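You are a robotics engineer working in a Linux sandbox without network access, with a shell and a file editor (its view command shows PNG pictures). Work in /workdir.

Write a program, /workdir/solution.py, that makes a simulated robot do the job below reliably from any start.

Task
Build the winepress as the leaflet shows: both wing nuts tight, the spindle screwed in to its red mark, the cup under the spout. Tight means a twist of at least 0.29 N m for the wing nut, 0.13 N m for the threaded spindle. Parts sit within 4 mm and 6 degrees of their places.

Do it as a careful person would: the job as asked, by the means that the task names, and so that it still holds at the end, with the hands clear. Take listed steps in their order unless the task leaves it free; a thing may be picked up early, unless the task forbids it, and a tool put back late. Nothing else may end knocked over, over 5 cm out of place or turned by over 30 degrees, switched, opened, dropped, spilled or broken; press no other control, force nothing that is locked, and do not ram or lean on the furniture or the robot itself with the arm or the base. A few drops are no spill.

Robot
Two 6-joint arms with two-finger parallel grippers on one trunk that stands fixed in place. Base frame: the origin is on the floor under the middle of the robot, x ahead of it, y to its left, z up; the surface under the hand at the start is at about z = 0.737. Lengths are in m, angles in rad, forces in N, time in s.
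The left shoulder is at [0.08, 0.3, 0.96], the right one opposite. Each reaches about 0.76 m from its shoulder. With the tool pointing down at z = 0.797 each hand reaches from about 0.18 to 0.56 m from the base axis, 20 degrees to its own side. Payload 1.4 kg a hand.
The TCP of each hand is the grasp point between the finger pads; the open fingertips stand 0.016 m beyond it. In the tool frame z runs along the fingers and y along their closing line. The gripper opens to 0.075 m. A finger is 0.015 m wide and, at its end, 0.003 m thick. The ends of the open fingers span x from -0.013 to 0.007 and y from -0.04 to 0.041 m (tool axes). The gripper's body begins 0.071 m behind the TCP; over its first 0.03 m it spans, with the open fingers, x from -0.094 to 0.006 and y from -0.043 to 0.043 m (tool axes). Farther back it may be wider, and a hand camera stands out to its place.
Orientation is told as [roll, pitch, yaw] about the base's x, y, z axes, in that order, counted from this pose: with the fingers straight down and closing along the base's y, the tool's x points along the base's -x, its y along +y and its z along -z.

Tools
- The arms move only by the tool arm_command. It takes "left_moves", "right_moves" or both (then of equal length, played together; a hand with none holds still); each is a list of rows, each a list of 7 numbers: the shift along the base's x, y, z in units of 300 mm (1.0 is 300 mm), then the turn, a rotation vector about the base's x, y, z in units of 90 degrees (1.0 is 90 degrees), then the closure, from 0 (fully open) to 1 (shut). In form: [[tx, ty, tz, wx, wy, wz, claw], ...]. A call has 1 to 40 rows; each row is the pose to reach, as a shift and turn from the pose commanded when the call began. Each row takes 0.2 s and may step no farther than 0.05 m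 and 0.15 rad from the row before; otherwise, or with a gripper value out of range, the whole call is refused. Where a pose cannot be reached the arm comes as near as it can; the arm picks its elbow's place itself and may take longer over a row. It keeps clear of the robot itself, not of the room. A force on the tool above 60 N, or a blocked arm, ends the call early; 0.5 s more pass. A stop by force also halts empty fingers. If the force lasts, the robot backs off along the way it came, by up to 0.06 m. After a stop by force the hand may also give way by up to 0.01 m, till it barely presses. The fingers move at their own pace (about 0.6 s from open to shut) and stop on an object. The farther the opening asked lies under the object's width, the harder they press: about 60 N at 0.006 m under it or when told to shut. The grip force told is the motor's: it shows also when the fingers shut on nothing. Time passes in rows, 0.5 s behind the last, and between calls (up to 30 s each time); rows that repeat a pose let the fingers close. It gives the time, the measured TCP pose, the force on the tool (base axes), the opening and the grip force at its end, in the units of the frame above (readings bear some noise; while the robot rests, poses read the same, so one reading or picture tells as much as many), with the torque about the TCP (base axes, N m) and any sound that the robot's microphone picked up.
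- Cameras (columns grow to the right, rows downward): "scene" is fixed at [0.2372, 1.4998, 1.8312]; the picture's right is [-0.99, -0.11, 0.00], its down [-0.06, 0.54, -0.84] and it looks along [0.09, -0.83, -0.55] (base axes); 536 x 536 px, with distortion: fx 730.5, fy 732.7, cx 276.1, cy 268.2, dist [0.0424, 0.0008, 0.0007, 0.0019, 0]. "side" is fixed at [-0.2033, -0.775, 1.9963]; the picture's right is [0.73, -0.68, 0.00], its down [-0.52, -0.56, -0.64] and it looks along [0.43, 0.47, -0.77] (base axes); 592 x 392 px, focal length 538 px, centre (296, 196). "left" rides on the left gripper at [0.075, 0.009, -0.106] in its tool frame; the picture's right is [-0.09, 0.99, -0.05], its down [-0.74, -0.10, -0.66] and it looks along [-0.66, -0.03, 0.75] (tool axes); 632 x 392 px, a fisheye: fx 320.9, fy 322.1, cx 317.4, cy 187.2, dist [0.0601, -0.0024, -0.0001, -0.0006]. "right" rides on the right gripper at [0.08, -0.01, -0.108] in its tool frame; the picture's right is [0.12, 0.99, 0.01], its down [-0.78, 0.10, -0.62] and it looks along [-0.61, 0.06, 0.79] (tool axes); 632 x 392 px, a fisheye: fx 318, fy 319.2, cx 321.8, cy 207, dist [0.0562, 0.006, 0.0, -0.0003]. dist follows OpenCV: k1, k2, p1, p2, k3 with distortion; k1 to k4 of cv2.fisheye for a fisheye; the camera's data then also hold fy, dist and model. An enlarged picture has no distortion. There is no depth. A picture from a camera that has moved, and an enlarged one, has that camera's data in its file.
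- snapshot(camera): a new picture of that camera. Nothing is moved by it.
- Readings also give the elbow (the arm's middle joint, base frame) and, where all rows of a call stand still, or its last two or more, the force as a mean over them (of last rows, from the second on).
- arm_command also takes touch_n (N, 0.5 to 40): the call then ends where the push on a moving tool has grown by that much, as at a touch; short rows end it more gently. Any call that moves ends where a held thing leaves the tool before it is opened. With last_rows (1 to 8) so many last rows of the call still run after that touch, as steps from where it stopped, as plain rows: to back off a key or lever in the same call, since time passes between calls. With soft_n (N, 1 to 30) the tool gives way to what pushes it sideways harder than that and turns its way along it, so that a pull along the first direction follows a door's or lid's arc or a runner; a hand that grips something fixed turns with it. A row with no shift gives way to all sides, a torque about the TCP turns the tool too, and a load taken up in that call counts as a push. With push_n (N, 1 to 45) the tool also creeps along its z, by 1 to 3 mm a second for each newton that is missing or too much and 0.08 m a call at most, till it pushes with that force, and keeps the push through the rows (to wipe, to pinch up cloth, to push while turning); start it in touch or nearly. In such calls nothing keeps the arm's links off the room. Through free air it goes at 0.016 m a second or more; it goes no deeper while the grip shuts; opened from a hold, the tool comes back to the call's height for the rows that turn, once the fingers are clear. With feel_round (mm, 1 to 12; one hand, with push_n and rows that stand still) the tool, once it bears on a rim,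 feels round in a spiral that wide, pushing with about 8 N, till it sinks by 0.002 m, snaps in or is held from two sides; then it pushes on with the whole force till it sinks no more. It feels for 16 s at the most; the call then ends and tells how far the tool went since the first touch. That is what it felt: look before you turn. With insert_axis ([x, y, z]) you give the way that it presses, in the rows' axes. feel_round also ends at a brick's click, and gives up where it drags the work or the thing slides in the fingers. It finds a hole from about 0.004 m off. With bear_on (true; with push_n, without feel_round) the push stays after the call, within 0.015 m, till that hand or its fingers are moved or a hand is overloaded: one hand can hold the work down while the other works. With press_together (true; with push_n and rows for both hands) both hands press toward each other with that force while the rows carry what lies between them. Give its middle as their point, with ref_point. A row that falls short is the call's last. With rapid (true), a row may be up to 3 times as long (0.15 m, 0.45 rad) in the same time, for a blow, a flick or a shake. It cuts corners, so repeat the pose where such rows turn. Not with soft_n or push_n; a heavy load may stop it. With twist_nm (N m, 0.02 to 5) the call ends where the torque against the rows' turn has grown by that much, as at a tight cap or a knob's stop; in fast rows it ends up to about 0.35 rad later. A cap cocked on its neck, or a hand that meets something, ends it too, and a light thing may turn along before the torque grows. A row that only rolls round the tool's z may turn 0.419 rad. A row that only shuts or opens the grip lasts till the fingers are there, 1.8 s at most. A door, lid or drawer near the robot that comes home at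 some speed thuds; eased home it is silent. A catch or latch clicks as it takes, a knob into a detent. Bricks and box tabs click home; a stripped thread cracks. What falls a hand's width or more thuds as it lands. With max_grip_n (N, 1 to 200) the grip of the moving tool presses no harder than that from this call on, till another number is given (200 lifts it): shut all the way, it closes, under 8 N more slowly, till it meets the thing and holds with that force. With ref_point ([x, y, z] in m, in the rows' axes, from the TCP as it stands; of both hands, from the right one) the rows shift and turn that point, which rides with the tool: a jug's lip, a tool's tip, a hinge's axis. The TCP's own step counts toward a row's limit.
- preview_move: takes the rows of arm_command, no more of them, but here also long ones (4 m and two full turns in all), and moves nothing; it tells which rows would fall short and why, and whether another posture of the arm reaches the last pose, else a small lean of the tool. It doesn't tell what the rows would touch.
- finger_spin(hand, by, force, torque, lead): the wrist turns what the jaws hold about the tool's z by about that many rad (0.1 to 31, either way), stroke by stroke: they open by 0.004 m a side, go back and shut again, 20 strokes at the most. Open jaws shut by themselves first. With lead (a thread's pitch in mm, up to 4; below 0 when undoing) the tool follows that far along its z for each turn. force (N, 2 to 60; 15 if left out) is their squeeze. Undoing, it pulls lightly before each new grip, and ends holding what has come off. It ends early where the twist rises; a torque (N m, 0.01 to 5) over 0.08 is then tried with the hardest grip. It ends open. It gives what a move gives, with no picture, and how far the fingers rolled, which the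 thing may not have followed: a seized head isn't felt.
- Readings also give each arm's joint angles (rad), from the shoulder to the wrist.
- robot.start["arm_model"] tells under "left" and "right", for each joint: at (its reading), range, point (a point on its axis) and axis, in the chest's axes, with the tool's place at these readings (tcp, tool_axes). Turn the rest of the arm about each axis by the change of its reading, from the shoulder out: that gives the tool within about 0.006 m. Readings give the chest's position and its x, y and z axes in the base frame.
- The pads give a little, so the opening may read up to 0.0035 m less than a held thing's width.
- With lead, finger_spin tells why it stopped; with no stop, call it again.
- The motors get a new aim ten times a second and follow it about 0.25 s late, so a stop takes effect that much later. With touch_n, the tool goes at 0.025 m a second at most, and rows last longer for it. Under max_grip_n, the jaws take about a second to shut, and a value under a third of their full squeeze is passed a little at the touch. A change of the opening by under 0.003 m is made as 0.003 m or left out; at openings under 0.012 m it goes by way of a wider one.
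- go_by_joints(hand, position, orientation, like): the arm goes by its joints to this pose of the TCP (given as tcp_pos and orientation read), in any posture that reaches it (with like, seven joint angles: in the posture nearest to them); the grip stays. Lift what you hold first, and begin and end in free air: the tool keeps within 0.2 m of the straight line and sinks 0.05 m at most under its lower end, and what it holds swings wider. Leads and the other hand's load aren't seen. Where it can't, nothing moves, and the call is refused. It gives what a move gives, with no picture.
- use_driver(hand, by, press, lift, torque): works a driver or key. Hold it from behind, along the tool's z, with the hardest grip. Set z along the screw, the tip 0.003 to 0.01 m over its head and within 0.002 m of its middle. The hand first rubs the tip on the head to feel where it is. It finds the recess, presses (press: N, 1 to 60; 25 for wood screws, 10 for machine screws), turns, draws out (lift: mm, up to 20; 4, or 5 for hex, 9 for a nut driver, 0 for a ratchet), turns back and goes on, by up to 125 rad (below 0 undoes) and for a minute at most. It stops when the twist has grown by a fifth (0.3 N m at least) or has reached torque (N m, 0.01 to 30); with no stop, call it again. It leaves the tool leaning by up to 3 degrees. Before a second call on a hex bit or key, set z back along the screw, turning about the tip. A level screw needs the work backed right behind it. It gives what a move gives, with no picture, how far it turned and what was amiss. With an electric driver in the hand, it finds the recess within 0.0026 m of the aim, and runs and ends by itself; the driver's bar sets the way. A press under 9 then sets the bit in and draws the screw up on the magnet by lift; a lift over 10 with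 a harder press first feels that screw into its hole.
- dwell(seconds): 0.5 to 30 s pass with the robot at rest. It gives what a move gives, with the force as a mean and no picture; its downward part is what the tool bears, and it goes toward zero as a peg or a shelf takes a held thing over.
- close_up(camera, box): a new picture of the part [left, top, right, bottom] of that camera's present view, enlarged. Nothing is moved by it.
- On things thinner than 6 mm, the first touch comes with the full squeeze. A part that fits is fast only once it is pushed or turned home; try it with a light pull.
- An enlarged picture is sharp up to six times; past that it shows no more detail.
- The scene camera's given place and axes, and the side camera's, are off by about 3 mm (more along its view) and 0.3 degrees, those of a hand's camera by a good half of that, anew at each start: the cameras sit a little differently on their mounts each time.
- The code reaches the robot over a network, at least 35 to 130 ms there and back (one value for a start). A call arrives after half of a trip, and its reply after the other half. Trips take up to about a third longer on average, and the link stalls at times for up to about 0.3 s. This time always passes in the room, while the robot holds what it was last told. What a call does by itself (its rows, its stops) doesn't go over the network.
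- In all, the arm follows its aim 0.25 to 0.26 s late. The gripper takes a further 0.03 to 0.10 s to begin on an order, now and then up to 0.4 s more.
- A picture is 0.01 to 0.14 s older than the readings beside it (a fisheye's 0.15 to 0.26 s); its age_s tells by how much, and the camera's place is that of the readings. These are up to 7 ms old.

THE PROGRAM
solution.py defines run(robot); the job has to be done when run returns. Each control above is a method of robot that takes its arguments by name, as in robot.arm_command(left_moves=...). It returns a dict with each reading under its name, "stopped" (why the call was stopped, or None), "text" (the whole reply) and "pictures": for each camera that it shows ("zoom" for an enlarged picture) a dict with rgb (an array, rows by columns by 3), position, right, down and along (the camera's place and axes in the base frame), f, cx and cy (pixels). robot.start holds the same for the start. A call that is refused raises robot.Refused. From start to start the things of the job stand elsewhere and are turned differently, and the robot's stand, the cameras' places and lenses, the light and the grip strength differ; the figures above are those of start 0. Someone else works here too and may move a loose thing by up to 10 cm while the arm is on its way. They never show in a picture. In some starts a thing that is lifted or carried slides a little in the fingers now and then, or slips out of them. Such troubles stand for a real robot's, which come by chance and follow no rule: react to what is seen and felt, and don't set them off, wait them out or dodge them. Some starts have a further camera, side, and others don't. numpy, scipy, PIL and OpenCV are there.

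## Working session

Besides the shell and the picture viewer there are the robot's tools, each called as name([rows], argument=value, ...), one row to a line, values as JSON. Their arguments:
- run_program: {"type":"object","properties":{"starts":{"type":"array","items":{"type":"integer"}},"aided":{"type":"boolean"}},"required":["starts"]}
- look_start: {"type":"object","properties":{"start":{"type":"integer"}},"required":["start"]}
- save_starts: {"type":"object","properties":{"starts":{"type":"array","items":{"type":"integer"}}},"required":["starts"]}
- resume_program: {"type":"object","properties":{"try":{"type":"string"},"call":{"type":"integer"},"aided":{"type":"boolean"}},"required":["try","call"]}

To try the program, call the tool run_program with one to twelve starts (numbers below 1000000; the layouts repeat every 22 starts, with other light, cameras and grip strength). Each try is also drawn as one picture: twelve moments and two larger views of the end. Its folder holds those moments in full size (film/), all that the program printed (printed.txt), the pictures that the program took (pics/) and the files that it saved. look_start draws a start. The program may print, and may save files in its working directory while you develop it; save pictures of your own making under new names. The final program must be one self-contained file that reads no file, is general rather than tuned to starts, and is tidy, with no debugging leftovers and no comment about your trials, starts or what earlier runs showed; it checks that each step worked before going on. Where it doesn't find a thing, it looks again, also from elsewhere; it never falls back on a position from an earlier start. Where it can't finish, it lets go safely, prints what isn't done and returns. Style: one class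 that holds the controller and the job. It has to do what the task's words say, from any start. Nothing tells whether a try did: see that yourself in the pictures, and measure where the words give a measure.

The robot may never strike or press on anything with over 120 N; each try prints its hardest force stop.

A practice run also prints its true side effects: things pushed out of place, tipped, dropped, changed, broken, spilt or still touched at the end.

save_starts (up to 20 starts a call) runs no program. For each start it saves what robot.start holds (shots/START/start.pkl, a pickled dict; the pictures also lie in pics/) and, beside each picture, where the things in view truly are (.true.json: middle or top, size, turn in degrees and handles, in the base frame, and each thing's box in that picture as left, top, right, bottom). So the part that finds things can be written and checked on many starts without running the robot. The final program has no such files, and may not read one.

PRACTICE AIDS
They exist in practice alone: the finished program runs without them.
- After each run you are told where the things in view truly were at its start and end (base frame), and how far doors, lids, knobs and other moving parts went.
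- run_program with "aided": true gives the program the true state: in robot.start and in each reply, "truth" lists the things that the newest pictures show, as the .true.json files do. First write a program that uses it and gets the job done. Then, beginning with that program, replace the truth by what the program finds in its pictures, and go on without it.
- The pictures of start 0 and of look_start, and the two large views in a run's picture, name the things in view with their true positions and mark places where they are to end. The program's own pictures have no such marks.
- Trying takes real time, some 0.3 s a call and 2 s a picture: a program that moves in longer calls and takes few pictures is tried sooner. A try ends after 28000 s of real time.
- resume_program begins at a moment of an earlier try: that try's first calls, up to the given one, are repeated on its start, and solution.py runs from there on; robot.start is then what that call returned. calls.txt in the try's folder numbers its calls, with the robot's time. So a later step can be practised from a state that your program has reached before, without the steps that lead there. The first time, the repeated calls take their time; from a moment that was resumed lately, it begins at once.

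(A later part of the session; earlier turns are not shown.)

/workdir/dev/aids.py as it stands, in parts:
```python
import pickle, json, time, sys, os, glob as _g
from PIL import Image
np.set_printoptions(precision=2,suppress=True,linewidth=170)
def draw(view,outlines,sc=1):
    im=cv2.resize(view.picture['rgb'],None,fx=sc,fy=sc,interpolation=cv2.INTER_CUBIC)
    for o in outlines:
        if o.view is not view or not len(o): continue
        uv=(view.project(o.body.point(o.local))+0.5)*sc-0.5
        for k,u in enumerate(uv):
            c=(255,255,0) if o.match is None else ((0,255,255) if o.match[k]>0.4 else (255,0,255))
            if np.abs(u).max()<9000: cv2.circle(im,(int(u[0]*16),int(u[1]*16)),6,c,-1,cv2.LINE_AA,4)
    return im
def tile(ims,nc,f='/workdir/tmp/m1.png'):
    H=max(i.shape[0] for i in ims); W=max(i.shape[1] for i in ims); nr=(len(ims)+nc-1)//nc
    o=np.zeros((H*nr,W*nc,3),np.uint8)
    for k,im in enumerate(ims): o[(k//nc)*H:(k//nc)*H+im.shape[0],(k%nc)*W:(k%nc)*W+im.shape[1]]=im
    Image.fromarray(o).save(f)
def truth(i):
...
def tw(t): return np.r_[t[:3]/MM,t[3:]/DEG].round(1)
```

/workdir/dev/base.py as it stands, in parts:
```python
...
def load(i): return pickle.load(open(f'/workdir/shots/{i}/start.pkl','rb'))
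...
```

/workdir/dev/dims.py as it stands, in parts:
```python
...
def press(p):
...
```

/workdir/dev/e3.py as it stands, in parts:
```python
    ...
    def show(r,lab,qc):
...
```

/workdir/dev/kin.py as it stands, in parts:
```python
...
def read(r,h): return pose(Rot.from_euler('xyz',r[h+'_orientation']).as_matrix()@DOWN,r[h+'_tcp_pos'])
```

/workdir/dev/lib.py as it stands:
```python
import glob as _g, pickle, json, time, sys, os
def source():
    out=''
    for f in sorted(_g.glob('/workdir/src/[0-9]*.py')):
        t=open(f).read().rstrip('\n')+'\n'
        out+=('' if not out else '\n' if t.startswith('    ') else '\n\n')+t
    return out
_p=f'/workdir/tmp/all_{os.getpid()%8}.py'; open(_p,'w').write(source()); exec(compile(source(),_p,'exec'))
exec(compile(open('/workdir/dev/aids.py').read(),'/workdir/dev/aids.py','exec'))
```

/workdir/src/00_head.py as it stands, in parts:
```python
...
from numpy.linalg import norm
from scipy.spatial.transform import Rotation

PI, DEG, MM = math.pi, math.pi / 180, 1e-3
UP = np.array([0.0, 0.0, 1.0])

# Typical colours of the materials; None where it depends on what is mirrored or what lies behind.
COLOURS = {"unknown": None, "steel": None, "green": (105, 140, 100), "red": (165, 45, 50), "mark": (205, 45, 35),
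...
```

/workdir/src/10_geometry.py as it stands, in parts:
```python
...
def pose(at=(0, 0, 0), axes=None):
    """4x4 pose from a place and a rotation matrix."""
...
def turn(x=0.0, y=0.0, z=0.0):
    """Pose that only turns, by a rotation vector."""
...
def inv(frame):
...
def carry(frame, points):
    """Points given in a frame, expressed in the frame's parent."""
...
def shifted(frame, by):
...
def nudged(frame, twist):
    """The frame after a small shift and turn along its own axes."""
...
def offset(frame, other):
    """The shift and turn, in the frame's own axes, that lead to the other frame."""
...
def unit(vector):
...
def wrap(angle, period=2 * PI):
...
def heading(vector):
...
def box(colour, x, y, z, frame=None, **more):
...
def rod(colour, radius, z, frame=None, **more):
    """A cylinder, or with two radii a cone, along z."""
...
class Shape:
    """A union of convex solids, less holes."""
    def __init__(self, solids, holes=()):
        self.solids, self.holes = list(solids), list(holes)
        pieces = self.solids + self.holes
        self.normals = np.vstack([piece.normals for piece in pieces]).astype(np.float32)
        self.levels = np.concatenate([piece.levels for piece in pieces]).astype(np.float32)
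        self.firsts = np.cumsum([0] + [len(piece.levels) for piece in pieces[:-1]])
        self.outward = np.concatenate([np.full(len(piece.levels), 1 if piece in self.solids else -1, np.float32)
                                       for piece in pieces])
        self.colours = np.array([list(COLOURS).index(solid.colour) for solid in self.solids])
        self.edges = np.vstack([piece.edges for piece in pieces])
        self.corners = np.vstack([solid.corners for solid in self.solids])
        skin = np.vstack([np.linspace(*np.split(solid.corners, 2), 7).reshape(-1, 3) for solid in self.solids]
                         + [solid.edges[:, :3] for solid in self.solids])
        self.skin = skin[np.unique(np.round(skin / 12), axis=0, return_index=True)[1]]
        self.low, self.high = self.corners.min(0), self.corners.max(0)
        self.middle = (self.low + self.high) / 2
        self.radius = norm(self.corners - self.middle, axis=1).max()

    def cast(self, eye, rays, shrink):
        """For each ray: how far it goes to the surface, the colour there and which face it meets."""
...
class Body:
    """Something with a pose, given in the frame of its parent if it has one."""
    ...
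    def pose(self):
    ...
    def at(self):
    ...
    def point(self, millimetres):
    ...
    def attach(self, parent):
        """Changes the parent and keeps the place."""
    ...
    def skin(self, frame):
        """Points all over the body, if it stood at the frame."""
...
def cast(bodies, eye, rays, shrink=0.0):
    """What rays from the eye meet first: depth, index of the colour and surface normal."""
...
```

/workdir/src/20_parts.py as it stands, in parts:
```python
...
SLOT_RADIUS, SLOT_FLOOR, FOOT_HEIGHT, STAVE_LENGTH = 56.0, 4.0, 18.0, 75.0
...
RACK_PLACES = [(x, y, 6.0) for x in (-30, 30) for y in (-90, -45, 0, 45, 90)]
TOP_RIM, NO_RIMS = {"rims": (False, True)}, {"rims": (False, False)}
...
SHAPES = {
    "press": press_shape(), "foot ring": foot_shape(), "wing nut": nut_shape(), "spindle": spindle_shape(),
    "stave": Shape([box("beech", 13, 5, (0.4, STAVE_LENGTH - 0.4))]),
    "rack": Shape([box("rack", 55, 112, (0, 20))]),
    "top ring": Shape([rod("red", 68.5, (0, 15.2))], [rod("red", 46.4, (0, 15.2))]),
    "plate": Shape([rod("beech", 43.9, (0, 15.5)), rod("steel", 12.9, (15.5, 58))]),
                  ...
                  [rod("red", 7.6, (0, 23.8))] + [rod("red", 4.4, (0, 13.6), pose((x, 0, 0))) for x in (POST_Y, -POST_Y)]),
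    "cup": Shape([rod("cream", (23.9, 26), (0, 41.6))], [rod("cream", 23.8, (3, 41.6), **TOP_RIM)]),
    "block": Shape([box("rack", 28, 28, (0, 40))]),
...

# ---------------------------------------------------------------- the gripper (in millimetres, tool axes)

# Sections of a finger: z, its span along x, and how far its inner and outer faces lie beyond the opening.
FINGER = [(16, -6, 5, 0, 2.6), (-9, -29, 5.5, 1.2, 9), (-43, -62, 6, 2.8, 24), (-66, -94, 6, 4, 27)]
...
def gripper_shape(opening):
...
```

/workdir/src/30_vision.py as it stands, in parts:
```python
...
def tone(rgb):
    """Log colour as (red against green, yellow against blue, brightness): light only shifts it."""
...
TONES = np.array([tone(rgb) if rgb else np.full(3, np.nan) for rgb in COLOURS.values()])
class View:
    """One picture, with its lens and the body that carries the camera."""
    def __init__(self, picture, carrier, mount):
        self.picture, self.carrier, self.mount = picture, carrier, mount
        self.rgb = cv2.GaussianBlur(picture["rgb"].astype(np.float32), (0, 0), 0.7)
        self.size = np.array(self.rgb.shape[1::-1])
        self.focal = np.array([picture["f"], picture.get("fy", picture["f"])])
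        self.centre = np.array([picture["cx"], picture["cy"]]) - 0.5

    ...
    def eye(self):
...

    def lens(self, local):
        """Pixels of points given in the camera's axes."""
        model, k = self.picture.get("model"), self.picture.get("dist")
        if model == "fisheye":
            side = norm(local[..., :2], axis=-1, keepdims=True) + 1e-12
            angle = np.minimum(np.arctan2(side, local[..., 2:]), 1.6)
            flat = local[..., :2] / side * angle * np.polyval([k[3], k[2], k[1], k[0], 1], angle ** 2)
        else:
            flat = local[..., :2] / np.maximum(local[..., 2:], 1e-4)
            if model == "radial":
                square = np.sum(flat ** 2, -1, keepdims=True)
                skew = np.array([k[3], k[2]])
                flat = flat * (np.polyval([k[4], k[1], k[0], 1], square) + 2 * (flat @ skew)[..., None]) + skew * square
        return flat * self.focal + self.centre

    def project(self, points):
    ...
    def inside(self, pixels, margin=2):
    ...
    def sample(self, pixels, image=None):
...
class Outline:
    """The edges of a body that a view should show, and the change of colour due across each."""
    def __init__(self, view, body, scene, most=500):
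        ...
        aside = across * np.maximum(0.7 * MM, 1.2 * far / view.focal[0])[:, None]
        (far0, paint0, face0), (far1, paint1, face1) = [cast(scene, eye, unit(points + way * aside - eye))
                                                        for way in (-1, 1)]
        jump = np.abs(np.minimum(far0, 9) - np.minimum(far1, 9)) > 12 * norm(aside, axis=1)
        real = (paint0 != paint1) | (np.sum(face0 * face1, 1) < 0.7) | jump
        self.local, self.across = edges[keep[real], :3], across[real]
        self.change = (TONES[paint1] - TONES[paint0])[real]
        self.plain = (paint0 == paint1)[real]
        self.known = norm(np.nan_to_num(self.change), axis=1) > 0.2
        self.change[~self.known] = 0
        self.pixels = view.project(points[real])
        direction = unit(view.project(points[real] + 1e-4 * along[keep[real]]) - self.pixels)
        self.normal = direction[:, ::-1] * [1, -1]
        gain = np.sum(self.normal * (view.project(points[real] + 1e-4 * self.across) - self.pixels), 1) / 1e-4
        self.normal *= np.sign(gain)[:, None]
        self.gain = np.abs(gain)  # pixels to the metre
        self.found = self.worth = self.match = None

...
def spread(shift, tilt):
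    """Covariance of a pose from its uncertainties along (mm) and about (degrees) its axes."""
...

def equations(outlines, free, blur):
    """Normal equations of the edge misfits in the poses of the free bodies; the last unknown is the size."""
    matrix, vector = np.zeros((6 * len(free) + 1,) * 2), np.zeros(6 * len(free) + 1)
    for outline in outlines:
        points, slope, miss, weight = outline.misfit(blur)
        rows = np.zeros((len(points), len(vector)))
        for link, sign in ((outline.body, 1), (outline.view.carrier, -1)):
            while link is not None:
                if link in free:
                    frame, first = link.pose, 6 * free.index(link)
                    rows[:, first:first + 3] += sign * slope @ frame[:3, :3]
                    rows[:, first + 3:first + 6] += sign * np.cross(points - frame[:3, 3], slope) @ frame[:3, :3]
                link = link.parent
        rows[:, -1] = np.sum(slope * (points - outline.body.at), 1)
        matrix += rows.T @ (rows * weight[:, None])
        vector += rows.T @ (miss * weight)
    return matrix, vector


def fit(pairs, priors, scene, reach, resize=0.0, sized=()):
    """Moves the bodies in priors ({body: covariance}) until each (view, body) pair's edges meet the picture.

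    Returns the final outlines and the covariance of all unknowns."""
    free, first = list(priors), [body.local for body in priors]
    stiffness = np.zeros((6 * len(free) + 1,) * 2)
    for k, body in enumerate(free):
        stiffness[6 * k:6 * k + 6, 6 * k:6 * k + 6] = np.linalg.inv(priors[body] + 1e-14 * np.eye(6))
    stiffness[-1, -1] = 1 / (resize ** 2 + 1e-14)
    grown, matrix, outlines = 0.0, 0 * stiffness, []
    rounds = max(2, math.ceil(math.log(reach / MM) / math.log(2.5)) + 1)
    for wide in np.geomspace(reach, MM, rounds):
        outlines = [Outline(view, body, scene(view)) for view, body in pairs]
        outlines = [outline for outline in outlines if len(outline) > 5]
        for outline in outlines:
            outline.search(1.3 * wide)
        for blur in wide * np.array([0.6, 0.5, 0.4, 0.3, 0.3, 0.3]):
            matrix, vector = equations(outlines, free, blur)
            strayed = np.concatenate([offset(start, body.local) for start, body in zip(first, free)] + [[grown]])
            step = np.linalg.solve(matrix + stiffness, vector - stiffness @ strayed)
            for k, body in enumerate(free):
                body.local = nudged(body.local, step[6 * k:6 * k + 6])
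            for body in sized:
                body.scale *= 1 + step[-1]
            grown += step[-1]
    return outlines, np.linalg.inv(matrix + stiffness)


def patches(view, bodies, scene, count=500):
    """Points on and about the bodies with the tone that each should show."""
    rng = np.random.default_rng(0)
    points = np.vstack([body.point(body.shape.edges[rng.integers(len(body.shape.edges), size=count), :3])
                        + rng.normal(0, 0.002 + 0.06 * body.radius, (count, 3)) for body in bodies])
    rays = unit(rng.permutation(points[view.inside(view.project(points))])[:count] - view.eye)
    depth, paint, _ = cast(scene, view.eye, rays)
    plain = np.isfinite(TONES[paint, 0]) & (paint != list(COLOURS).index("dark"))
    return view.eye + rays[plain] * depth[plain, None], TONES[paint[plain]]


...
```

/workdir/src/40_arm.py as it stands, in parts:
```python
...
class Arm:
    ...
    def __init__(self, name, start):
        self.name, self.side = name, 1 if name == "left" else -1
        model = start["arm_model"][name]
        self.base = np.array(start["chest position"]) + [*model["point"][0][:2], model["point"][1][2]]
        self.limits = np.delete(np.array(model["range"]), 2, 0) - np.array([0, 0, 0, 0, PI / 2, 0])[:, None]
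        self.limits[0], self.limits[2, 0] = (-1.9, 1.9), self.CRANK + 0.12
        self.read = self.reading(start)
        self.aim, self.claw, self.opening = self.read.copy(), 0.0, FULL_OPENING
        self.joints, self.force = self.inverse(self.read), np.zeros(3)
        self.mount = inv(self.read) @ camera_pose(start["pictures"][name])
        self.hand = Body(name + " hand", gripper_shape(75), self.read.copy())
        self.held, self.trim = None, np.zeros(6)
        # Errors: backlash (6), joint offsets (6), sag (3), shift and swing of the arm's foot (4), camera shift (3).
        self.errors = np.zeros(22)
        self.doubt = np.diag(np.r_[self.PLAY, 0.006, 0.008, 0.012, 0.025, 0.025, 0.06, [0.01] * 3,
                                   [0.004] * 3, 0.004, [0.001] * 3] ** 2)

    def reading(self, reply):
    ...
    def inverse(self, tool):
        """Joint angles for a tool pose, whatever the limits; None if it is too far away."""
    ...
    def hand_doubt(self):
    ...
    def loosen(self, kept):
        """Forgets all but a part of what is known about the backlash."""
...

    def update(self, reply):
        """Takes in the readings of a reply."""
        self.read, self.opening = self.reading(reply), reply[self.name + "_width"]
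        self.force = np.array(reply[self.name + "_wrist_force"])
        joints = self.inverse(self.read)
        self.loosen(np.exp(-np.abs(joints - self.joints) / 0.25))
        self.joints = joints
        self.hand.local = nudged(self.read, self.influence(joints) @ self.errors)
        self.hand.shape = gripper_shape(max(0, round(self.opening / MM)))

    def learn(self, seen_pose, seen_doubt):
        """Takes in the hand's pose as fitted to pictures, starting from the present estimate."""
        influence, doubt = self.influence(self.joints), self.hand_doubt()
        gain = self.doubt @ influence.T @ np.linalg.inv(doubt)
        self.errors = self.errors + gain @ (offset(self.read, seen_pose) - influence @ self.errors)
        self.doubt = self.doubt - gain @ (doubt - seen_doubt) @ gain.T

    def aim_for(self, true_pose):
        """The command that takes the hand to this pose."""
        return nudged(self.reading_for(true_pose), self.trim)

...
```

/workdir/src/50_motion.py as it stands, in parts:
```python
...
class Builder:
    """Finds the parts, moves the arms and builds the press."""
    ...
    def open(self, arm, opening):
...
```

View /workdir/tmp/m1.png

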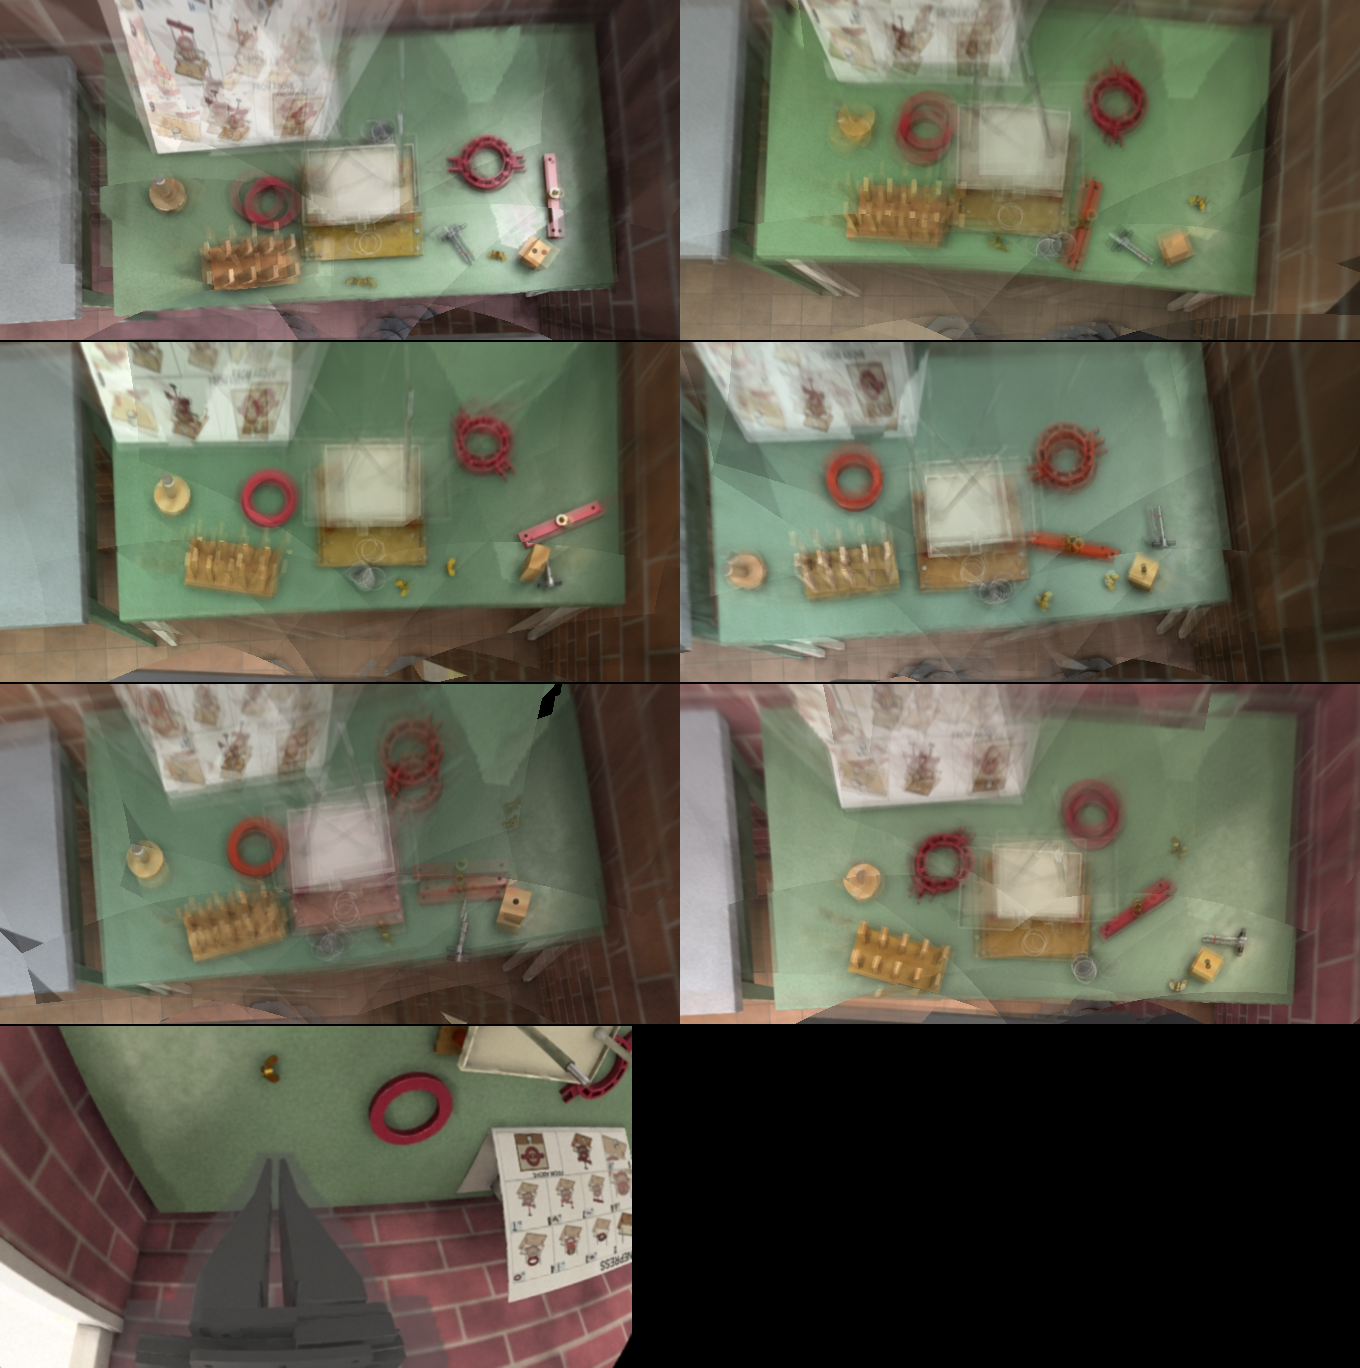

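```bash
cd /workdir && python3 - <<'EOF'
p='/workdir/src/00_head.py'; s=open(p).read()
s=s[:s.index('# Typical')]+'''# Typical colours of the materials; None where it depends on what lies behind.
COLOURS = {"unknown": None, "steel": (125, 125, 118), "green": (105, 140, 102), "red": (160, 50, 52),
           "mark": (205, 45, 35), "beech": (190, 145, 85), "rack": (170, 120, 65), "board": (150, 112, 58),
           "cream": (205, 200, 175), "enamel": (125, 125, 122), "brass": (165, 120, 30), "black": (42, 42, 40),
           "dark": (60, 60, 58)}
PAINT = {name: index for index, name in enumerate(COLOURS)}
'''
s=s.replace("from scipy.spatial","from scipy.linalg import block_diag\nfrom scipy.spatial")
open(p,'w').write(s)
p='/workdir/src/10_geometry.py'; s=open(p).read()
s=s.replace("list(COLOURS).index(solid.colour)","PAINT[solid.colour]")
open(p,'w').write(s)
p='/workdir/src/20_parts.py'; s=open(p).read()
s=s.replace('''Shape([rod("cream", (23.9, 26), (0, 41.6))], [rod("cream",''','''Shape([rod("enamel", (23.9, 26), (0, 41.6))], [rod("enamel",''')
s=s.replace('''    "top ring": Shape''','''    "full rack": Shape([box("rack", 55, 112, (0, 20))]
                       + [box("beech", 13, 5, (0, STAVE_LENGTH), pose(place), **TOP_RIM) for place in RACK_PLACES]),
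    "top ring": Shape''')
s=s.replace('''

# ---------------------------------------------------------------- the gripper''','''
# How far (degrees) a part's axis may be tipped as it lies on the table, and after how much of a turn it looks the same.
TIPPED = {"wing nut": (98, 116, 0), "spindle": (87.3,), "stave": (90, 0)}
PERIOD = {"press": 2 * PI, "top ring": 0, "plate": 0, "cup": 0, "block": PI / 2}


def lying(name, tipped):
    """The pose (mm) of a part that lies on the table with its middle over the origin."""
    frame = turn(x=tipped * DEG)
    middle = carry(frame, SHAPES[name].middle)
    return shifted(frame, [-middle[0], -middle[1], -carry(frame, SHAPES[name].corners)[:, 2].min()])


# ---------------------------------------------------------------- the gripper''')
open(p,'w').write(s)
p='/workdir/src/30_vision.py'; s=open(p).read()
s=s.replace('''        self.known = norm(np.nan_to_num(self.change), axis=1) > 0.2
''','''        mirror = ((paint0 == PAINT["steel"]) | (paint1 == PAINT["steel"]))[real]
        self.known = norm(np.nan_to_num(self.change), axis=1) > np.where(mirror, 0.7, 0.3)
''')
s=s.replace('''def fit(pairs, priors, scene, reach, resize=0.0, sized=()):
    """Moves the bodies in priors ({body: covariance}) until each (view, body) pair's edges meet the picture.

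    Returns the final outlines and the covariance of all unknowns."""
    free, first = list(priors), [body.local for body in priors]
    stiffness = np.zeros((6 * len(free) + 1,) * 2)
    for k, body in enumerate(free):
        stiffness[6 * k:6 * k + 6, 6 * k:6 * k + 6] = np.linalg.inv(priors[body] + 1e-14 * np.eye(6))
    stiffness[-1, -1] = 1 / (resize ** 2 + 1e-14)
''','''def fit(pairs, free, doubts, scene, reach, first=None, resize=0.0, sized=()):
    """Moves the free bodies until the edges of each (view, body) pair meet the picture.

    They are held to their first poses by the covariances in doubts. The sized ones may grow or shrink together.
    Returns the final outlines and the covariance of all unknowns."""
    first = first or [body.local for body in free]
    stiffness = np.linalg.inv(block_diag(*doubts, resize ** 2) + 1e-14 * np.eye(6 * len(free) + 1))
''').replace("Outline(view, body, scene(view))","Outline(view, body, view.sees(scene))")
s=s.replace('''    def lens(self''','''    def sees(self, scene):
        return scene + [self.carrier] * (self.carrier.shape is not None)

    def lens(self''')
s=s.replace('''def equations''','''def level_spread(body, shift, yaw, loose=0.2):
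    """Covariance, in its own axes, of a body that can slide and turn on a level surface."""
    axes = block_diag(*[body.pose[:3, :3]] * 2)
    return axes.T @ spread([shift, shift, loose], [loose, loose, yaw]) @ axes


def equations''')
s=s[:s.index('def patches')]+'''def agreement(seen, due, weight=None):
    """How alike two patterns of tones are, apart from the light: up to 1."""
    weight = np.ones(seen.shape[:-1] + (1,), np.float32) if weight is None else weight
    total = weight.sum(-2, keepdims=True) + 1e-6
    seen, due = [weight * (tones - (weight * tones).sum(-2, keepdims=True) / total) for tones in (seen, due)]
    seen_size, due_size = np.sum(seen * seen, (-2, -1)), np.sum(due * due, (-2, -1))
    return np.sum(seen * due, (-2, -1)) / (0.5 * np.sqrt(seen_size * due_size) + 0.25 * (seen_size + due_size) + 1e-6)


def patches(view, bodies, scene, count=400):
    """Points on and about the bodies with the tone that each should show."""
    rng = np.random.default_rng(0)
    points = np.vstack([body.point(body.shape.edges[rng.integers(len(body.shape.edges), size=count), :3])
                        + rng.normal(0, 0.002 + 0.08 * body.radius, (count, 3)) for body in bodies])
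    rays = unit(rng.permutation(points[view.inside(view.project(points))])[:count] - view.eye)
    depth, paint, _ = cast(view.sees(scene), view.eye, rays)
    plain = (paint != PAINT["unknown"]) & (paint != PAINT["dark"])
    return view.eye + rays[plain] * depth[plain, None], TONES[paint[plain]]


def align(views, bodies, mover, doubt, scene, rounds=7):
    """Moves one body, within its covariance, to where the pictures' colours fit the bodies best; tells how well."""
    samples = [(view, *patches(view, bodies, scene)) for view in views]
    samples = [(view, carry(inv(mover.pose), points), due) for view, points, due in samples if len(points) > 40]
    if not samples:
        return 0.0
    rng, mean, stiffness = np.random.default_rng(0), np.zeros(6), np.linalg.inv(doubt)
    for _ in range(rounds):
        twists = rng.multivariate_normal(mean, doubt, 200)
        turns, scores = Rotation.from_rotvec(twists[:, 3:]).as_matrix(), []
        for view, local, due in samples:
            if mover is view.carrier:
                moved = (local - twists[:, None, :3]) @ turns
            else:
                moved = local @ turns.transpose(0, 2, 1) + twists[:, None, :3]
            scores.append(agreement(view.sample(view.lens(carry(inv(view.pose) @ mover.pose, moved)), view.tones), due))
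        score = np.average(scores, 0, [len(due) for _, _, due in samples])
        best = twists[np.argsort(0.001 * np.sum(twists @ stiffness * twists, 1) - score)[:16]]
        mean, doubt = best.mean(0), np.cov(best.T) + 0.15 * doubt
    mover.local = nudged(mover.local, mean)
    return float(score.max())


class Chart:
    """The tones that several views show in the cells of a grid, at the table's height and in layers above it."""

    CELL, LAYER, CORNER, COUNTS = 0.004, 0.01, np.array([0.0, -1.0]), (280, 500)

    def __init__(self, views, level, hidden):
        cells = np.stack(np.mgrid[:9, :self.COUNTS[0], :self.COUNTS[1]], -1).reshape(-1, self.COUNTS[1], 3)
        points = np.dstack([cells[..., 1:] * self.CELL + self.CORNER, cells[..., 0] * self.LAYER + level])
        tones, total = 0, 0
        for view in views:
            coarse = np.stack(np.mgrid[2:view.size[1]:4, 2:view.size[0]:4][::-1], -1)
            clear = np.isinf(cast(view.sees(hidden), view.eye, view.rays(coarse.reshape(-1, 2)))[0])
            clear = cv2.erode(clear.reshape(coarse.shape[:2]).astype(np.float32), np.ones((3, 3)))
            clear = cv2.resize(clear, tuple(view.size)) * (view.rgb.max(-1) > 6)
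            pixels = view.project(points)
            weight = view.sample(pixels, clear) * view.inside(pixels) * (0.5 / norm(points - view.eye, axis=-1)) ** 4
            seen = view.sample(pixels, view.tones)
            ground = seen[80:190, 120:360][weight[80:190, 120:360] > 0]
            if len(ground) > 300:
                green = np.median(ground[ground[:, 0] <= np.percentile(ground[:, 0], 60)], 0)
                tones, total = tones + (seen - green) * weight[..., None], total + weight
        layers = np.dstack([tones / (total[..., None] + 1e-6), np.minimum(total / 0.1, 1)])
        self.layers, self.level = layers.astype(np.float32).reshape(9, *self.COUNTS, 4), level
        self.places = points[:self.COUNTS[0]]
        self.green = (norm(self.layers[0, ..., :2], axis=-1) < 0.14) & (self.layers[0, ..., 3] > 0.1)

    def outline(self):
        """The corners of the green table top."""
        mask = cv2.morphologyEx(self.green.astype(np.uint8), cv2.MORPH_OPEN, np.ones((9, 9), np.uint8))
        pieces = cv2.findContours(mask, cv2.RETR_EXTERNAL, cv2.CHAIN_APPROX_SIMPLE)[0]
        pieces = [piece for piece in pieces if cv2.contourArea(piece) > 1200]
        return cv2.boxPoints(cv2.minAreaRect(np.vstack(pieces)))[:, ::-1] * self.CELL + self.CORNER

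    def guesses(self, name, scale, where, count):
        """The likeliest poses of a part that lies within the marked cells."""
        part = Body(name, SHAPES[name], lying(name, TIPPED.get(name, [0])[0]), scale=scale)
        part.local[:3, 3] *= scale
        rng = np.random.default_rng(0)
        points = rng.choice(part.skin(part.pose), 150) + rng.normal(0, 0.005 + 0.07 * part.radius, (150, 3))
        depth, paint, _ = cast([part], 5 * UP, unit(points - 5 * UP))
        points[:, 2] = np.clip(5 - depth, 0, 8 * self.LAYER)
        due = TONES[np.where(paint > 0, paint, PAINT["green"])].astype(np.float32)
        stride = 1 + int(part.radius / 0.065)
        busy = cv2.blur((~self.green * self.layers[0, ..., 3]), (int(1.5 * part.radius / self.CELL),) * 2) > 0.04
        cells = np.argwhere((where & busy)[::stride, ::stride]) * stride
        period = 2 * PI if name in TIPPED else PERIOD.get(name, PI)
        yaws = np.arange(0, period + 1e-6, np.clip(0.012 / part.radius, 0.12, 0.5))
        strides, flat = np.array([self.COUNTS[1], 1, np.prod(self.COUNTS)]), self.layers.reshape(-1, 4)
        scores = np.zeros((len(yaws), len(cells)))
        for row, yaw in enumerate(yaws):
            steps = np.round(carry(turn(z=yaw), points) / [self.CELL, self.CELL, self.LAYER]).astype(int)
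            seen = flat.take((cells @ strides[:2])[:, None] + steps @ strides, 0, mode="clip")
            scores[row] = agreement(seen[..., :3], due, seen[..., 3:]) * seen[..., 3].mean(1) ** 0.3
        found = []
        while len(found) < count and scores.size and scores.max() > 0.2:
            row, best = np.unravel_index(scores.argmax(), scores.shape)
            found.append(pose(self.places[tuple(cells[best])]) @ turn(z=yaws[row]) @ part.local)
            near = norm(cells - cells[best], axis=1) * self.CELL < 0.01 + 0.4 * part.radius
            scores[np.ix_(np.abs(wrap(yaws - yaws[row], period + 1e-6)) <= period / 8, near)] = 0
        return found
'''
s=s.replace('''        self.size = np''','''        self.tones = tone(cv2.GaussianBlur(self.rgb, (0, 0), 1.0))
        self.size = np''')
open(p,'w').write(s)
p='/workdir/src/40_arm.py'; s=open(p).read()
s=s.replace("0.006, 0.008, 0.012, 0.025, 0.025, 0.06","0.01, 0.012, 0.02, 0.04, 0.04, 0.06")
open(p,'w').write(s)
EOF
cat > src/60_seeing.py <<'EOF'
    # ------------------------------------------------------------ finding things

    @property
    def scene(self):
        return self.things + [self.table]

    def register(self, shots):
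        """Finds the press in the survey's (arm, view) shots, and with it the table, the kit's size and the arms' errors."""
        views = [view for _, view in shots]
        reads = [view.carrier.local for view in views]
        chart = Chart(views, self.table.at[2], [])
        where = np.all(np.abs(chart.places[..., :2] - [0.52, 0]) < [0.25, 0.4], -1)
        self.press = press = Body("press", SHAPES["press"], chart.guesses("press", MM, where, 1)[0])
        self.table.attach(press)
        self.things.append(press)
        shown = [len(patches(view, [press], self.scene)[0]) / norm(view.eye - press.at) for view in views]
        good = []
        for arm in self.arms:
            doubt, errors = arm.doubt, arm.errors
            for k in np.argsort(shown)[::-1]:
                if shots[k][0] is arm:
                    arm.stand_at(reads[k])
                    hand, wide = views[k].carrier, arm.hand_doubt() + spread(6, 1)
                    hand.local = arm.hand.pose
                    score = align([views[k]], [press], hand, wide, self.scene, 9)
                    outlines, _ = fit([(views[k], press)], [hand], [wide], self.scene, 0.012)
                    self.note("view", k, int(shown[k]), round(score, 2), round(matched(outlines), 2), tw(offset(reads[k], hand.local)))
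                    if score > 0.6 and matched(outlines) > 0.25:
                        good.append(views[k])
                        arm.learn(hand.local, spread(4, 0.7))
            arm.doubt, arm.errors = doubt, errors
        shared = [np.vstack([arm.influence(arm.inverse(read)) * (owner is arm) for (owner, _), read in zip(shots, reads)])
                  for arm in self.arms]
        doubt = sum(rows[:, 6:] @ arm.doubt[6:, 6:] @ rows[:, 6:].T for arm, rows in zip(self.arms, shared))
        doubt += block_diag(*[spread(1.5, 0.4)] * len(views))
        for reach in (0.006, 0.004):
            outlines, _ = fit([(view, press) for view in good], [press] + [view.carrier for view in views],
                              [spread(30, [0.05, 0.05, 5]), doubt], self.scene, reach, [press.local] + reads, 0.05, [press])
        self.scale = press.scale
        self.note("press", press.at.round(4).tolist(), round(heading(press.pose[:3, 0]) / DEG, 1), round(press.scale / MM, 4), round(matched(outlines), 2))
        seen = np.concatenate([offset(read, view.carrier.local) for read, view in zip(reads, views)])
        for arm, rows in zip(self.arms, shared):
            gain = arm.doubt[6:, 6:] @ rows[:, 6:].T @ np.linalg.inv(doubt + block_diag(*[spread(1, 0.2)] * len(views)))
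            arm.errors[6:] = gain @ seen
            arm.doubt[6:, 6:] -= 0.98 * gain @ rows[:, 6:] @ arm.doubt[6:, 6:]
            self.note(arm.name, (arm.errors[6:] * 1e3).round())
EOF
python3 - <<'EOF'
p='/workdir/src/40_arm.py'; s=open(p).read()
a=s.index('    def update(self'); b=s.index('    def aim_for')
s=s[:a]+'''    def update(self, reply):
        """Takes in the readings of a reply."""
        self.opening, self.force = reply[self.name + "_width"], np.array(reply[self.name + "_wrist_force"])
        self.hand.shape = gripper_shape(max(0, round(self.opening / MM)))
        self.stand_at(self.reading(reply))

    def stand_at(self, read):
        joints = self.inverse(read)
        self.loosen(np.exp(-np.abs(joints - self.joints) / 0.25))
        self.read, self.joints = read, joints
        self.hand.local = nudged(read, self.influence(joints) @ self.errors)

    def learn(self, seen_pose, noise=None, left=None):
        """Takes in the hand's pose as seen: either a measurement and its noise, or an estimate and the doubt left."""
        influence, doubt = self.influence(self.joints), self.hand_doubt() + (0 if noise is None else noise)
        gain = self.doubt @ influence.T @ np.linalg.inv(doubt)
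        self.errors = self.errors + gain @ (offset(self.read, seen_pose) - influence @ self.errors)
        self.doubt = self.doubt - gain @ (doubt - (0 if left is None else left)) @ gain.T

'''+s[b:]
open(p,'w').write(s)
p='/workdir/src/30_vision.py'; s=open(p).read()
s=s.replace('''def agreement''','''def matched(outlines, body=None):
    """The share of the edges, of one body or of all, that the pictures bear out."""
    matches = [outline.match for outline in outlines if body in (None, outline.body)]
    return float(np.concatenate(matches).mean()) if matches else 0.0


def agreement''')
open(p,'w').write(s)
EOF
cat >> dev/aids.py <<'EOF'
Builder.note=lambda s,*a: print(*a,flush=True)
class Fake:
    def __init__(s,start): s.start=start
def survey_of(i):
    log=pickle.load(open(sorted(_g.glob(f'/workdir/runs/00[89]_start{i}/survey.pkl'))[-1],'rb'))
    b=Builder(Fake(log['start'])); A={a.name:a for a in b.arms}
    return b,[(A[n],View(p,Body('h',gripper_shape(4),read),A[n].mount)) for n,read,p in log['shots']],log
def true_scale(i):
    t={x['name']:x for x in truth(i)}
    return t['cross beam']['size'][0]/0.216, t['slotted foot ring']['foot_top_z'][0]
EOF
cat > dev/t2.py <<'EOF'
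exec(open('/workdir/dev/lib.py').read())
for i in map(int,sys.argv[1:]):
    b,shots,log=survey_of(i); t=time.time(); b.register(shots); print(i,'true',true_scale(i),round(time.time()-t,1),'s')
tile([draw(v,[Outline(v,b.press,v.sees(b.scene))]) for _,v in shots[1:4]+shots[6:9]],3)
EOF
python3 dev/t2.py 0 9
```

```text
view 3 700 0.62 0.6 [  5.6  -1.7 -10.3   1.8  -3.8   4. ]
view 1 559 0.52 0.47 [ 1.6 12.2  0.8  1.  -4.7  4.2]
view 2 259 0.73 0.57 [14.3 -4.5 -0.9  0.8 -3.9  4.1]
view 0 165 0.67 0.61 [-14.1  17.8  -4.6   1.2  -4.9   3.5]
view 4 140 0.82 0.64 [-13.1  11.8  -5.6   2.3  -4.1   4. ]
view 8 685 0.67 0.58 [  5.7  11.8 -12.7   1.2  -2.4   2.5]
view 7 575 0.8 0.65 [-2.2 25.6 -7.   0.  -2.5  2.6]
view 6 545 0.75 0.6 [21.8 11.5 -2.2  0.  -3.1  2.7]
view 5 468 0.85 0.64 [ 28.1 -14.5  -1.1  -0.3  -2.8   2.5]
view 9 397 0.82 0.59 [ 21.4  -9.9 -16.2   1.   -2.4   2.5]Traceback (most recent call last):
  File "/workdir/dev/t2.py", line 3, in <module>
    b,shots,log=survey_of(i); t=time.time(); b.register(shots); print(i,'true',true_scale(i),round(time.time()-t,1),'s')
                                             ~~~~~~~~~~^^^^^^^
  File "/workdir/tmp/all_2.py", line 1007, in register
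    shared = [np.vstack([arm.influence(arm.inverse(read)) * (owner is arm) for (owner, _), read in zip(shots, reads)])
                         ~~~~~~~~~~~~~^^^^^^^^^^^^^^^^^^^
  File "/workdir/tmp/all_2.py", line 804, in influence
    points, wrist, tool = self.links(joints)
                          ~~~~~~~~~~^^^^^^^^
  File "/workdir/tmp/all_2.py", line 769, in links
    swing, shoulder, elbow, pitch, yaw, roll = joints
    ^^^^^^^^^^^^^^^^^^^^^^^^^^^^^^^^^^^^^^^^
TypeError: cannot unpack non-iterable NoneType object
```

```bash
cd /workdir && sed -i 's/arm.influence(arm.inverse(read)) \* (owner is arm)/owner.influence(owner.inverse(read)) * (owner is arm)/; s/if score > 0.6 and matched(outlines) > 0.25/if score > 0.4 and matched(outlines) > 0.42/' src/60_seeing.py && sed -i 's/^\( *\)self.note("view".*/\1self.note(k, round(score, 2), round(matched(outlines), 2), end=" | ")/' src/60_seeing.py && sed -i 's/Builder.note=lambda s,\*a: print(\*a,flush=True)/Builder.note=lambda s,*a,**k: print(*a,flush=True,**k)/' dev/aids.py && export OMP_NUM_THREADS=1 OPENBLAS_NUM_THREADS=1 && (python3 dev/t2.py 0 1 2 3 4 5 6 > tmp/o1.txt 2>&1 & python3 dev/t2.py 7 8 10 11 12 13 9 > tmp/o2.txt 2>&1; wait); cat tmp/o1.txt tmp/o2.txt | sed 's/  */ /g; s/\. / /g'
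```

```text
3 0.62 0.6 | 1 0.52 0.47 | 2 0.74 0.57 | 0 0.68 0.61 | 4 0.82 0.63 | 8 0.67 0.58 | 7 0.8 0.65 | 6 0.75 0.6 | 5 0.85 0.64 | 9 0.82 0.59 | press [0.5324, -0.0595, 0.7404] 2.7 0.9757 0.59
left [ -2 -2 -13 -57 24 24 2 -1 4 -2 -0 -1 0 0 -0 0.]
right [ -5 -0 -14 -30 8 -5 1 -2 5 2 -0 1 -0 -0 -0 -0.]
0 true (0.9768518518518519, 0.737) 5.5 s
3 0.62 0.18 | 4 0.7 0.6 | 0 0.71 0.6 | 2 0.64 0.69 | 1 0.61 0.58 | 8 0.76 0.66 | 9 0.81 0.64 | 6 0.77 0.63 | 5 0.75 0.64 | 7 0.78 0.63 | press [0.6051, 0.0122, 0.7379] -5.7 1.0561 0.64
left [ -2 4 -10 -28 -16 83 4 -2 0 0 -2 1 0 -0 0 -0.]
right [ 2 8 1 -44 24 2 0 0 -1 0 2 -1 -0 -0 0 0.]
1 true (1.0462962962962963, 0.743) 5.7 s
3 0.7 0.59 | 1 0.59 0.44 | 0 0.68 0.54 | 4 0.68 0.54 | 2 0.47 0.59 | 8 0.82 0.59 | 9 0.74 0.57 | 7 0.87 0.61 | 5 0.78 0.54 | 6 0.78 0.52 | press [0.5787, -0.073, 0.7214] -6.5 1.0703 0.57
left [ -8 10 15 47 -46 63 5 4 3 -2 1 -2 -1 0 -0 0.]
right [ -0 5 -1 65 -13 -18 5 0 5 2 -2 2 1 -0 0 -0.]
2 true (1.0462962962962963, 0.736) 5.9 s
3 0.69 0.53 | 4 0.65 0.54 | 0 0.67 0.5 | 1 0.7 0.51 | 2 0.81 0.6 | 8 0.71 0.6 | 9 0.77 0.59 | 7 0.74 0.62 | 5 0.82 0.58 | 6 0.76 0.53 | press [0.6038, -0.1082, 0.7368] -0.4 1.0264 0.57
left [ -8 2 -2 7 -7 -24 4 1 4 -4 1 0 -1 0 -0 -0.]
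right [-6 6 -5 58 0 15 6 1 8 4 -1 0 1 -0 0 -0.]
3 true (1.0138888888888888, 0.743) 5.7 s
3 0.82 0.63 | 0 0.74 0.62 | 4 0.75 0.63 | 2 0.82 0.61 | 1 0.8 0.66 | 8 0.68 0.65 | 9 0.8 0.65 | 5 0.84 0.59 | 7 0.77 0.66 | 6 0.82 0.6 | press [0.6024, -0.0033, 0.7269] 5.8 0.9961 0.63
left [ 2 2 -6 10 -3 -4 3 -1 3 0 2 0 -1 0 -0 -0.]
right [ -1 5 -5 -15 -11 65 2 -1 2 0 -2 -0 1 -0 -0 -0.]
4 true (0.9953703703703703, 0.73) 5.9 s
3 0.62 0.62 | 4 0.58 0.47 | 0 0.55 0.49 | 1 0.58 0.53 | 2 0.59 0.62 | 8 0.65 0.53 | 5 0.67 0.48 | 9 0.7 0.48 | 6 0.64 0.5 | 7 0.79 0.58 | press [0.5433, 0.011, 0.7301] 0.9 1.0123 0.53
left [ 9 3 1 44 -8 -4 3 1 5 6 0 1 -1 -0 -0 -0.]
right [ 15 -1 -13 -54 6 -9 3 -3 -0 -6 0 -0 0 0 0 0.]
5 true (1.0092592592592593, 0.73) 6.1 s
3 0.8 0.63 | 1 0.71 0.61 | 0 0.79 0.61 | 4 0.8 0.62 | 2 0.77 0.6 | 8 0.87 0.64 | 7 0.88 0.62 | 9 0.89 0.66 | 5 0.86 0.62 | 6 0.71 0.52 | press [0.601, -0.0663, 0.7361] 2.7 0.9901 0.62
left [ -3 7 2 -16 -24 0 4 1 3 -1 -0 -1 -0 -0 -0 0.]
right [ -0 2 -6 -1 -3 -47 4 -1 1 1 0 1 0 0 -0 -0.]
6 true (0.9814814814814815, 0.745) 5.9 s
3 0.7 0.62 | 2 0.76 0.61 | 4 0.67 0.54 | 0 0.71 0.56 | 1 0.67 0.59 | 8 0.74 0.59 | 6 0.77 0.59 | 7 0.69 0.62 | 5 0.8 0.62 | 9 0.82 0.68 | press [0.5496, 0.1181, 0.7416] 4.5 1.0056 0.6
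left [ -4 -2 -3 3 19 -21 -2 -0 1 -0 2 -1 -1 0 -0 -0.]
right [ 2 0 -8 25 13 65 4 -1 3 1 -2 1 1 0 0 -0.]
7 true (1.0, 0.743) 5.6 s
3 0.66 0.63 | 4 0.75 0.49 | 0 0.66 0.52 | 2 0.83 0.68 | 1 0.58 0.52 | 8 0.73 0.58 | 9 0.81 0.64 | 5 0.82 0.65 | 7 0.8 0.55 | 6 0.81 0.58 | press [0.6027, 0.0331, 0.7264] 3.2 1.0761 0.59
left [ 5 6 -0 29 -4 58 5 1 3 3 1 0 -1 0 0 -0.]
right [ 5 4 -8 -14 -4 39 4 -1 1 -3 -1 -0 1 0 0 -0.]
8 true (1.0648148148148149, 0.733) 5.8 s
3 0.58 0.61 | 4 0.74 0.58 | 0 0.73 0.57 | 2 0.71 0.65 | 1 0.59 0.55 | 8 0.76 0.63 | 9 0.62 0.63 | 5 0.75 0.63 | 7 0.82 0.66 | 6 0.77 0.59 | press [0.6202, 0.0005, 0.7268] -3.2 0.9925 0.61
left [ -4 3 -2 -26 -13 41 2 -0 0 -2 0 -1 -0 0 -0 0.]
right [-3 3 -6 7 8 68 3 -1 2 2 0 1 0 -0 0 -0.]
10 true (0.9907407407407407, 0.731) 6.2 s
3 0.72 0.63 | 1 0.73 0.6 | 2 0.81 0.56 | 0 0.89 0.69 | 4 0.95 0.74 | 5 0.79 0.58 | 7 0.69 0.66 | 8 0.59 0.57 | 6 0.84 0.61 | 9 0.59 0.62 | press [0.5381, -0.0845, 0.742] 4.1 0.9923 0.62
left [ -5 6 3 -6 -1 -21 3 1 2 1 -1 -0 -1 -0 -0 0.]
right [ 8 5 -3 1 51 15 -0 -0 1 -1 1 1 1 -0 0 -0.]
11 true (0.986111111111111, 0.747) 5.6 s
1 0.69 0.49 | 3 0.64 0.58 | 2 0.77 0.62 | 0 0.69 0.6 | 4 0.85 0.71 | 5 0.77 0.65 | 7 0.72 0.66 | 6 0.85 0.62 | 8 0.42 0.63 | 9 0.62 0.61 | press [0.4542, -0.0358, 0.7401] 1.8 0.9875 0.63
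left [ 4 2 -0 37 14 22 4 1 3 1 1 -0 -0 0 -0 -0.]
right [ 0 3 -0 6 -7 -73 2 0 0 -1 -1 -0 0 0 -0 -0.]
12 true (0.9768518518518519, 0.745) 5.8 s
1 0.48 0.37 | 3 0.56 0.25 | 0 0.6 0.52 | 2 0.72 0.56 | 4 0.59 0.48 | 7 0.68 0.68 | 5 0.25 0.12 | 8 0.52 0.59 | 6 0.66 0.6 | 9 0.77 0.66 | press [0.5088, -0.0351, 0.7367] -1.8 0.9807 0.6
left [ 27 4 0 107 33 -4 4 1 9 9 3 0 0 0 1 -0.]
right [ 5 -1 -5 -51 -31 19 1 -1 -2 -9 -3 -1 -0 0 0 0.]
13 true (0.9675925925925926, 0.741) 5.6 s
3 0.32 0.09 | 1 0.32 0.1 | 2 0.0 0.31 | 4 0.0 0.16 | 0 0.0 0.0 | 9 0.13 0.05 | 6 0.49 0.11 | 5 0.35 0.08 | 7 0.45 0.13 | 8 0.19 0.06 | press [0.5755, -0.3852, 0.737] -16.2 1.0 0.0
left [ 0 0 0 0 0 -0 -0 0 0 0 -0 0 -0 -0 0 -0.]
right [ 0 0 0 0 0 0 -0 -0 0 0 0 0 0 -0 0 -0.]
9 true (1.0462962962962963, 0.734) 4.4 s
```

```bash
cd /workdir && cat >> dev/aids.py <<'EOF'
NAMES={'slotted foot ring':'foot ring','beech stave':'stave','grooved top ring':'top ring','pressing plate':'plate','cross beam':'beam','juice cup':'cup','wing nut':'wing nut'}
def true_world(i):
    sc,z=true_scale(i); out=[]
    for t in truth(i):
        n=NAMES[t['name']]
        if n!='wing nut': out.append(Body(n,SHAPES[n],pose((*t['centre'][:2],z+(n=='stave')*0.006*sc))@turn(z=t['yaw']*DEG),scale=sc*MM))
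    return out
EOF
cat > dev/t3.py <<'EOF'
exec(open('/workdir/dev/lib.py').read())
Builder.note=lambda s,*a,**k: None
for i in map(int,sys.argv[1:]):
    b,shots,log=survey_of(i); reads=[v.carrier.local for _,v in shots]; b.register(shots); W=true_world(i); sc,z=true_scale(i)
    V=[v for _,v in shots]; P=b.press
    # bring the reconstruction to the true scale
    k=sc*MM/P.scale; P.scale=sc*MM
    for v in V: v.carrier.local=shifted(v.carrier.local,(k-1)*(v.eye-P.at)+(z-P.at[2])*UP)
    P.local[2,3]=z
    root=Body('root',None,pose((0.5,0,z)))
    for w in W: w.attach(root)
    S=b.scene+W; big=[w for w in W if w.name in('foot ring','top ring','beam','plate')]
    align(V,big,root,spread([6,6,.1],[.01,.01,1]),S)
    G=pose((0.5,0,z))@inv(root.local); root.local=G@root.local; P.local=G@P.local
    for v in V: v.carrier.local=G@v.carrier.local
    prs=[(v,w) for v in V for w in big+[P]]
    o,C=fit(prs,[P]+[v.carrier for v in V],[spread([5,5,.1],[.01,.01,2])]+[spread(10,2)]*len(V),S,0.008)
    E=np.array([offset(r,v.carrier.local) for r,v in zip(reads,V)]); m=[matched([x for x in o if x.view is v]) for v in V]
    pickle.dump((reads,E,m,P.local,[a.inverse(r) for (a,_),r in zip(shots,reads)],C[6:-1,6:-1]),open(f'/workdir/tmp/err{i}.pkl','wb'))
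    print(i,'L',tw(E[:5].mean(0)),'R',tw(E[5:].mean(0)),'sd',tw((E[:5].std(0)+E[5:].std(0))/2),round(min(m),2))
EOF
export OMP_NUM_THREADS=1 OPENBLAS_NUM_THREADS=1 && (python3 dev/t3.py 0 1 2 3 4 5 6 > tmp/o1.txt 2>&1 & python3 dev/t3.py 7 8 10 11 12 13 > tmp/o2.txt 2>&1; wait); cat tmp/o1.txt tmp/o2.txt | sed 's/  */ /g; s/\. / /g'
```

```text
0 L [-1.8 -2.3 4.5 1.4 -4.4 1.1] R [-4.3 1.1 0.5 0.3 -2.6 -0.4] sd [1.3 5.3 2.6 0.3 0.3 0.1] 0.57
1 L [-0.1 -1.8 -0.7 -0.9 -2.2 4.6] R [-2.7 0.7 3.1 1.5 -2.4 -0.2] sd [2.3 4.2 1.1 0.2 0.1 0.1] 0.59
2 L [ 5.8 0.8 6.4 -2.5 3.9 4.3] R [ 4.7 -0.2 -4.9 -0.7 3.7 -0.7] sd [2.5 5.9 2.1 0.3 0.3 0.2] 0.58
3 L [ 3 -2.8 0.6 -0.3 0.1 -1.4] R [ 3.5 -0.2 0.5 0 3.3 0.8] sd [2.4 2.8 2.1 0.3 0.2 0.2] 0.56
4 L [ 3.8 -0.7 -1 -0.1 -0.2 -0.3] R [ 0.4 0.6 0.9 -0.6 -1.5 4 ] sd [0.8 2.2 1.1 0.3 0.2 0.1] 0.61
5 L [ 4.3 1.7 2.1 -0.5 2.6 0 ] R [-0.8 2.7 -0.5 0.5 -4.5 -0.2] sd [1.9 5.4 1.4 0.3 0.3 0.2] 0.54
6 L [ 0.1 -1.9 2.7 -1.3 -0.7 0.2] R [ 1.2 -0.8 -4.2 -0.1 -0.7 -2.5] sd [1.2 1.6 0.9 0.3 0.2 0.1] 0.55
7 L [ 3.5 -2.9 0.6 0.9 -0.8 -1.5] R [ 0.5 3.2 -2.5 0.9 0.9 3.1] sd [1.4 1.7 1.5 0.4 0.3 0.2] 0.6
8 L [ 3.1 -0.3 1.9 -0.3 1.7 3.5] R [ 1.3 1.8 -1.1 -0.1 -1.5 2.5] sd [1.3 2.4 1.2 0.3 0.2 0.2] 0.57
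10 L [ 1.2 0.5 2 -0.8 -2.1 2.3] R [ 1.4 0.6 -1.8 0.5 -0.1 4 ] sd [1.3 2.2 1 0.2 0.2 0.1] 0.56
11 L [-0 -1.5 2.1 -0 0.1 -1.2] R [-1.1 -0 -0.6 2.8 -0.3 0.2] sd [0.9 1.4 1 0.4 0.2 0.2] 0.57
12 L [ 6.2 -0.1 1.9 0.9 2.1 1.3] R [ 1.2 -0.5 0.6 -0.4 0.5 -4 ] sd [1.7 2.1 0.8 0.3 0.2 0.1] 0.6
13 L [12.9 2.8 1 2.2 6.4 -0.7] R [-0.5 3.9 1.4 -1.6 -3.9 1.9] sd [4.2 8.1 1.8 0.3 0.2 0.1] 0.58
```

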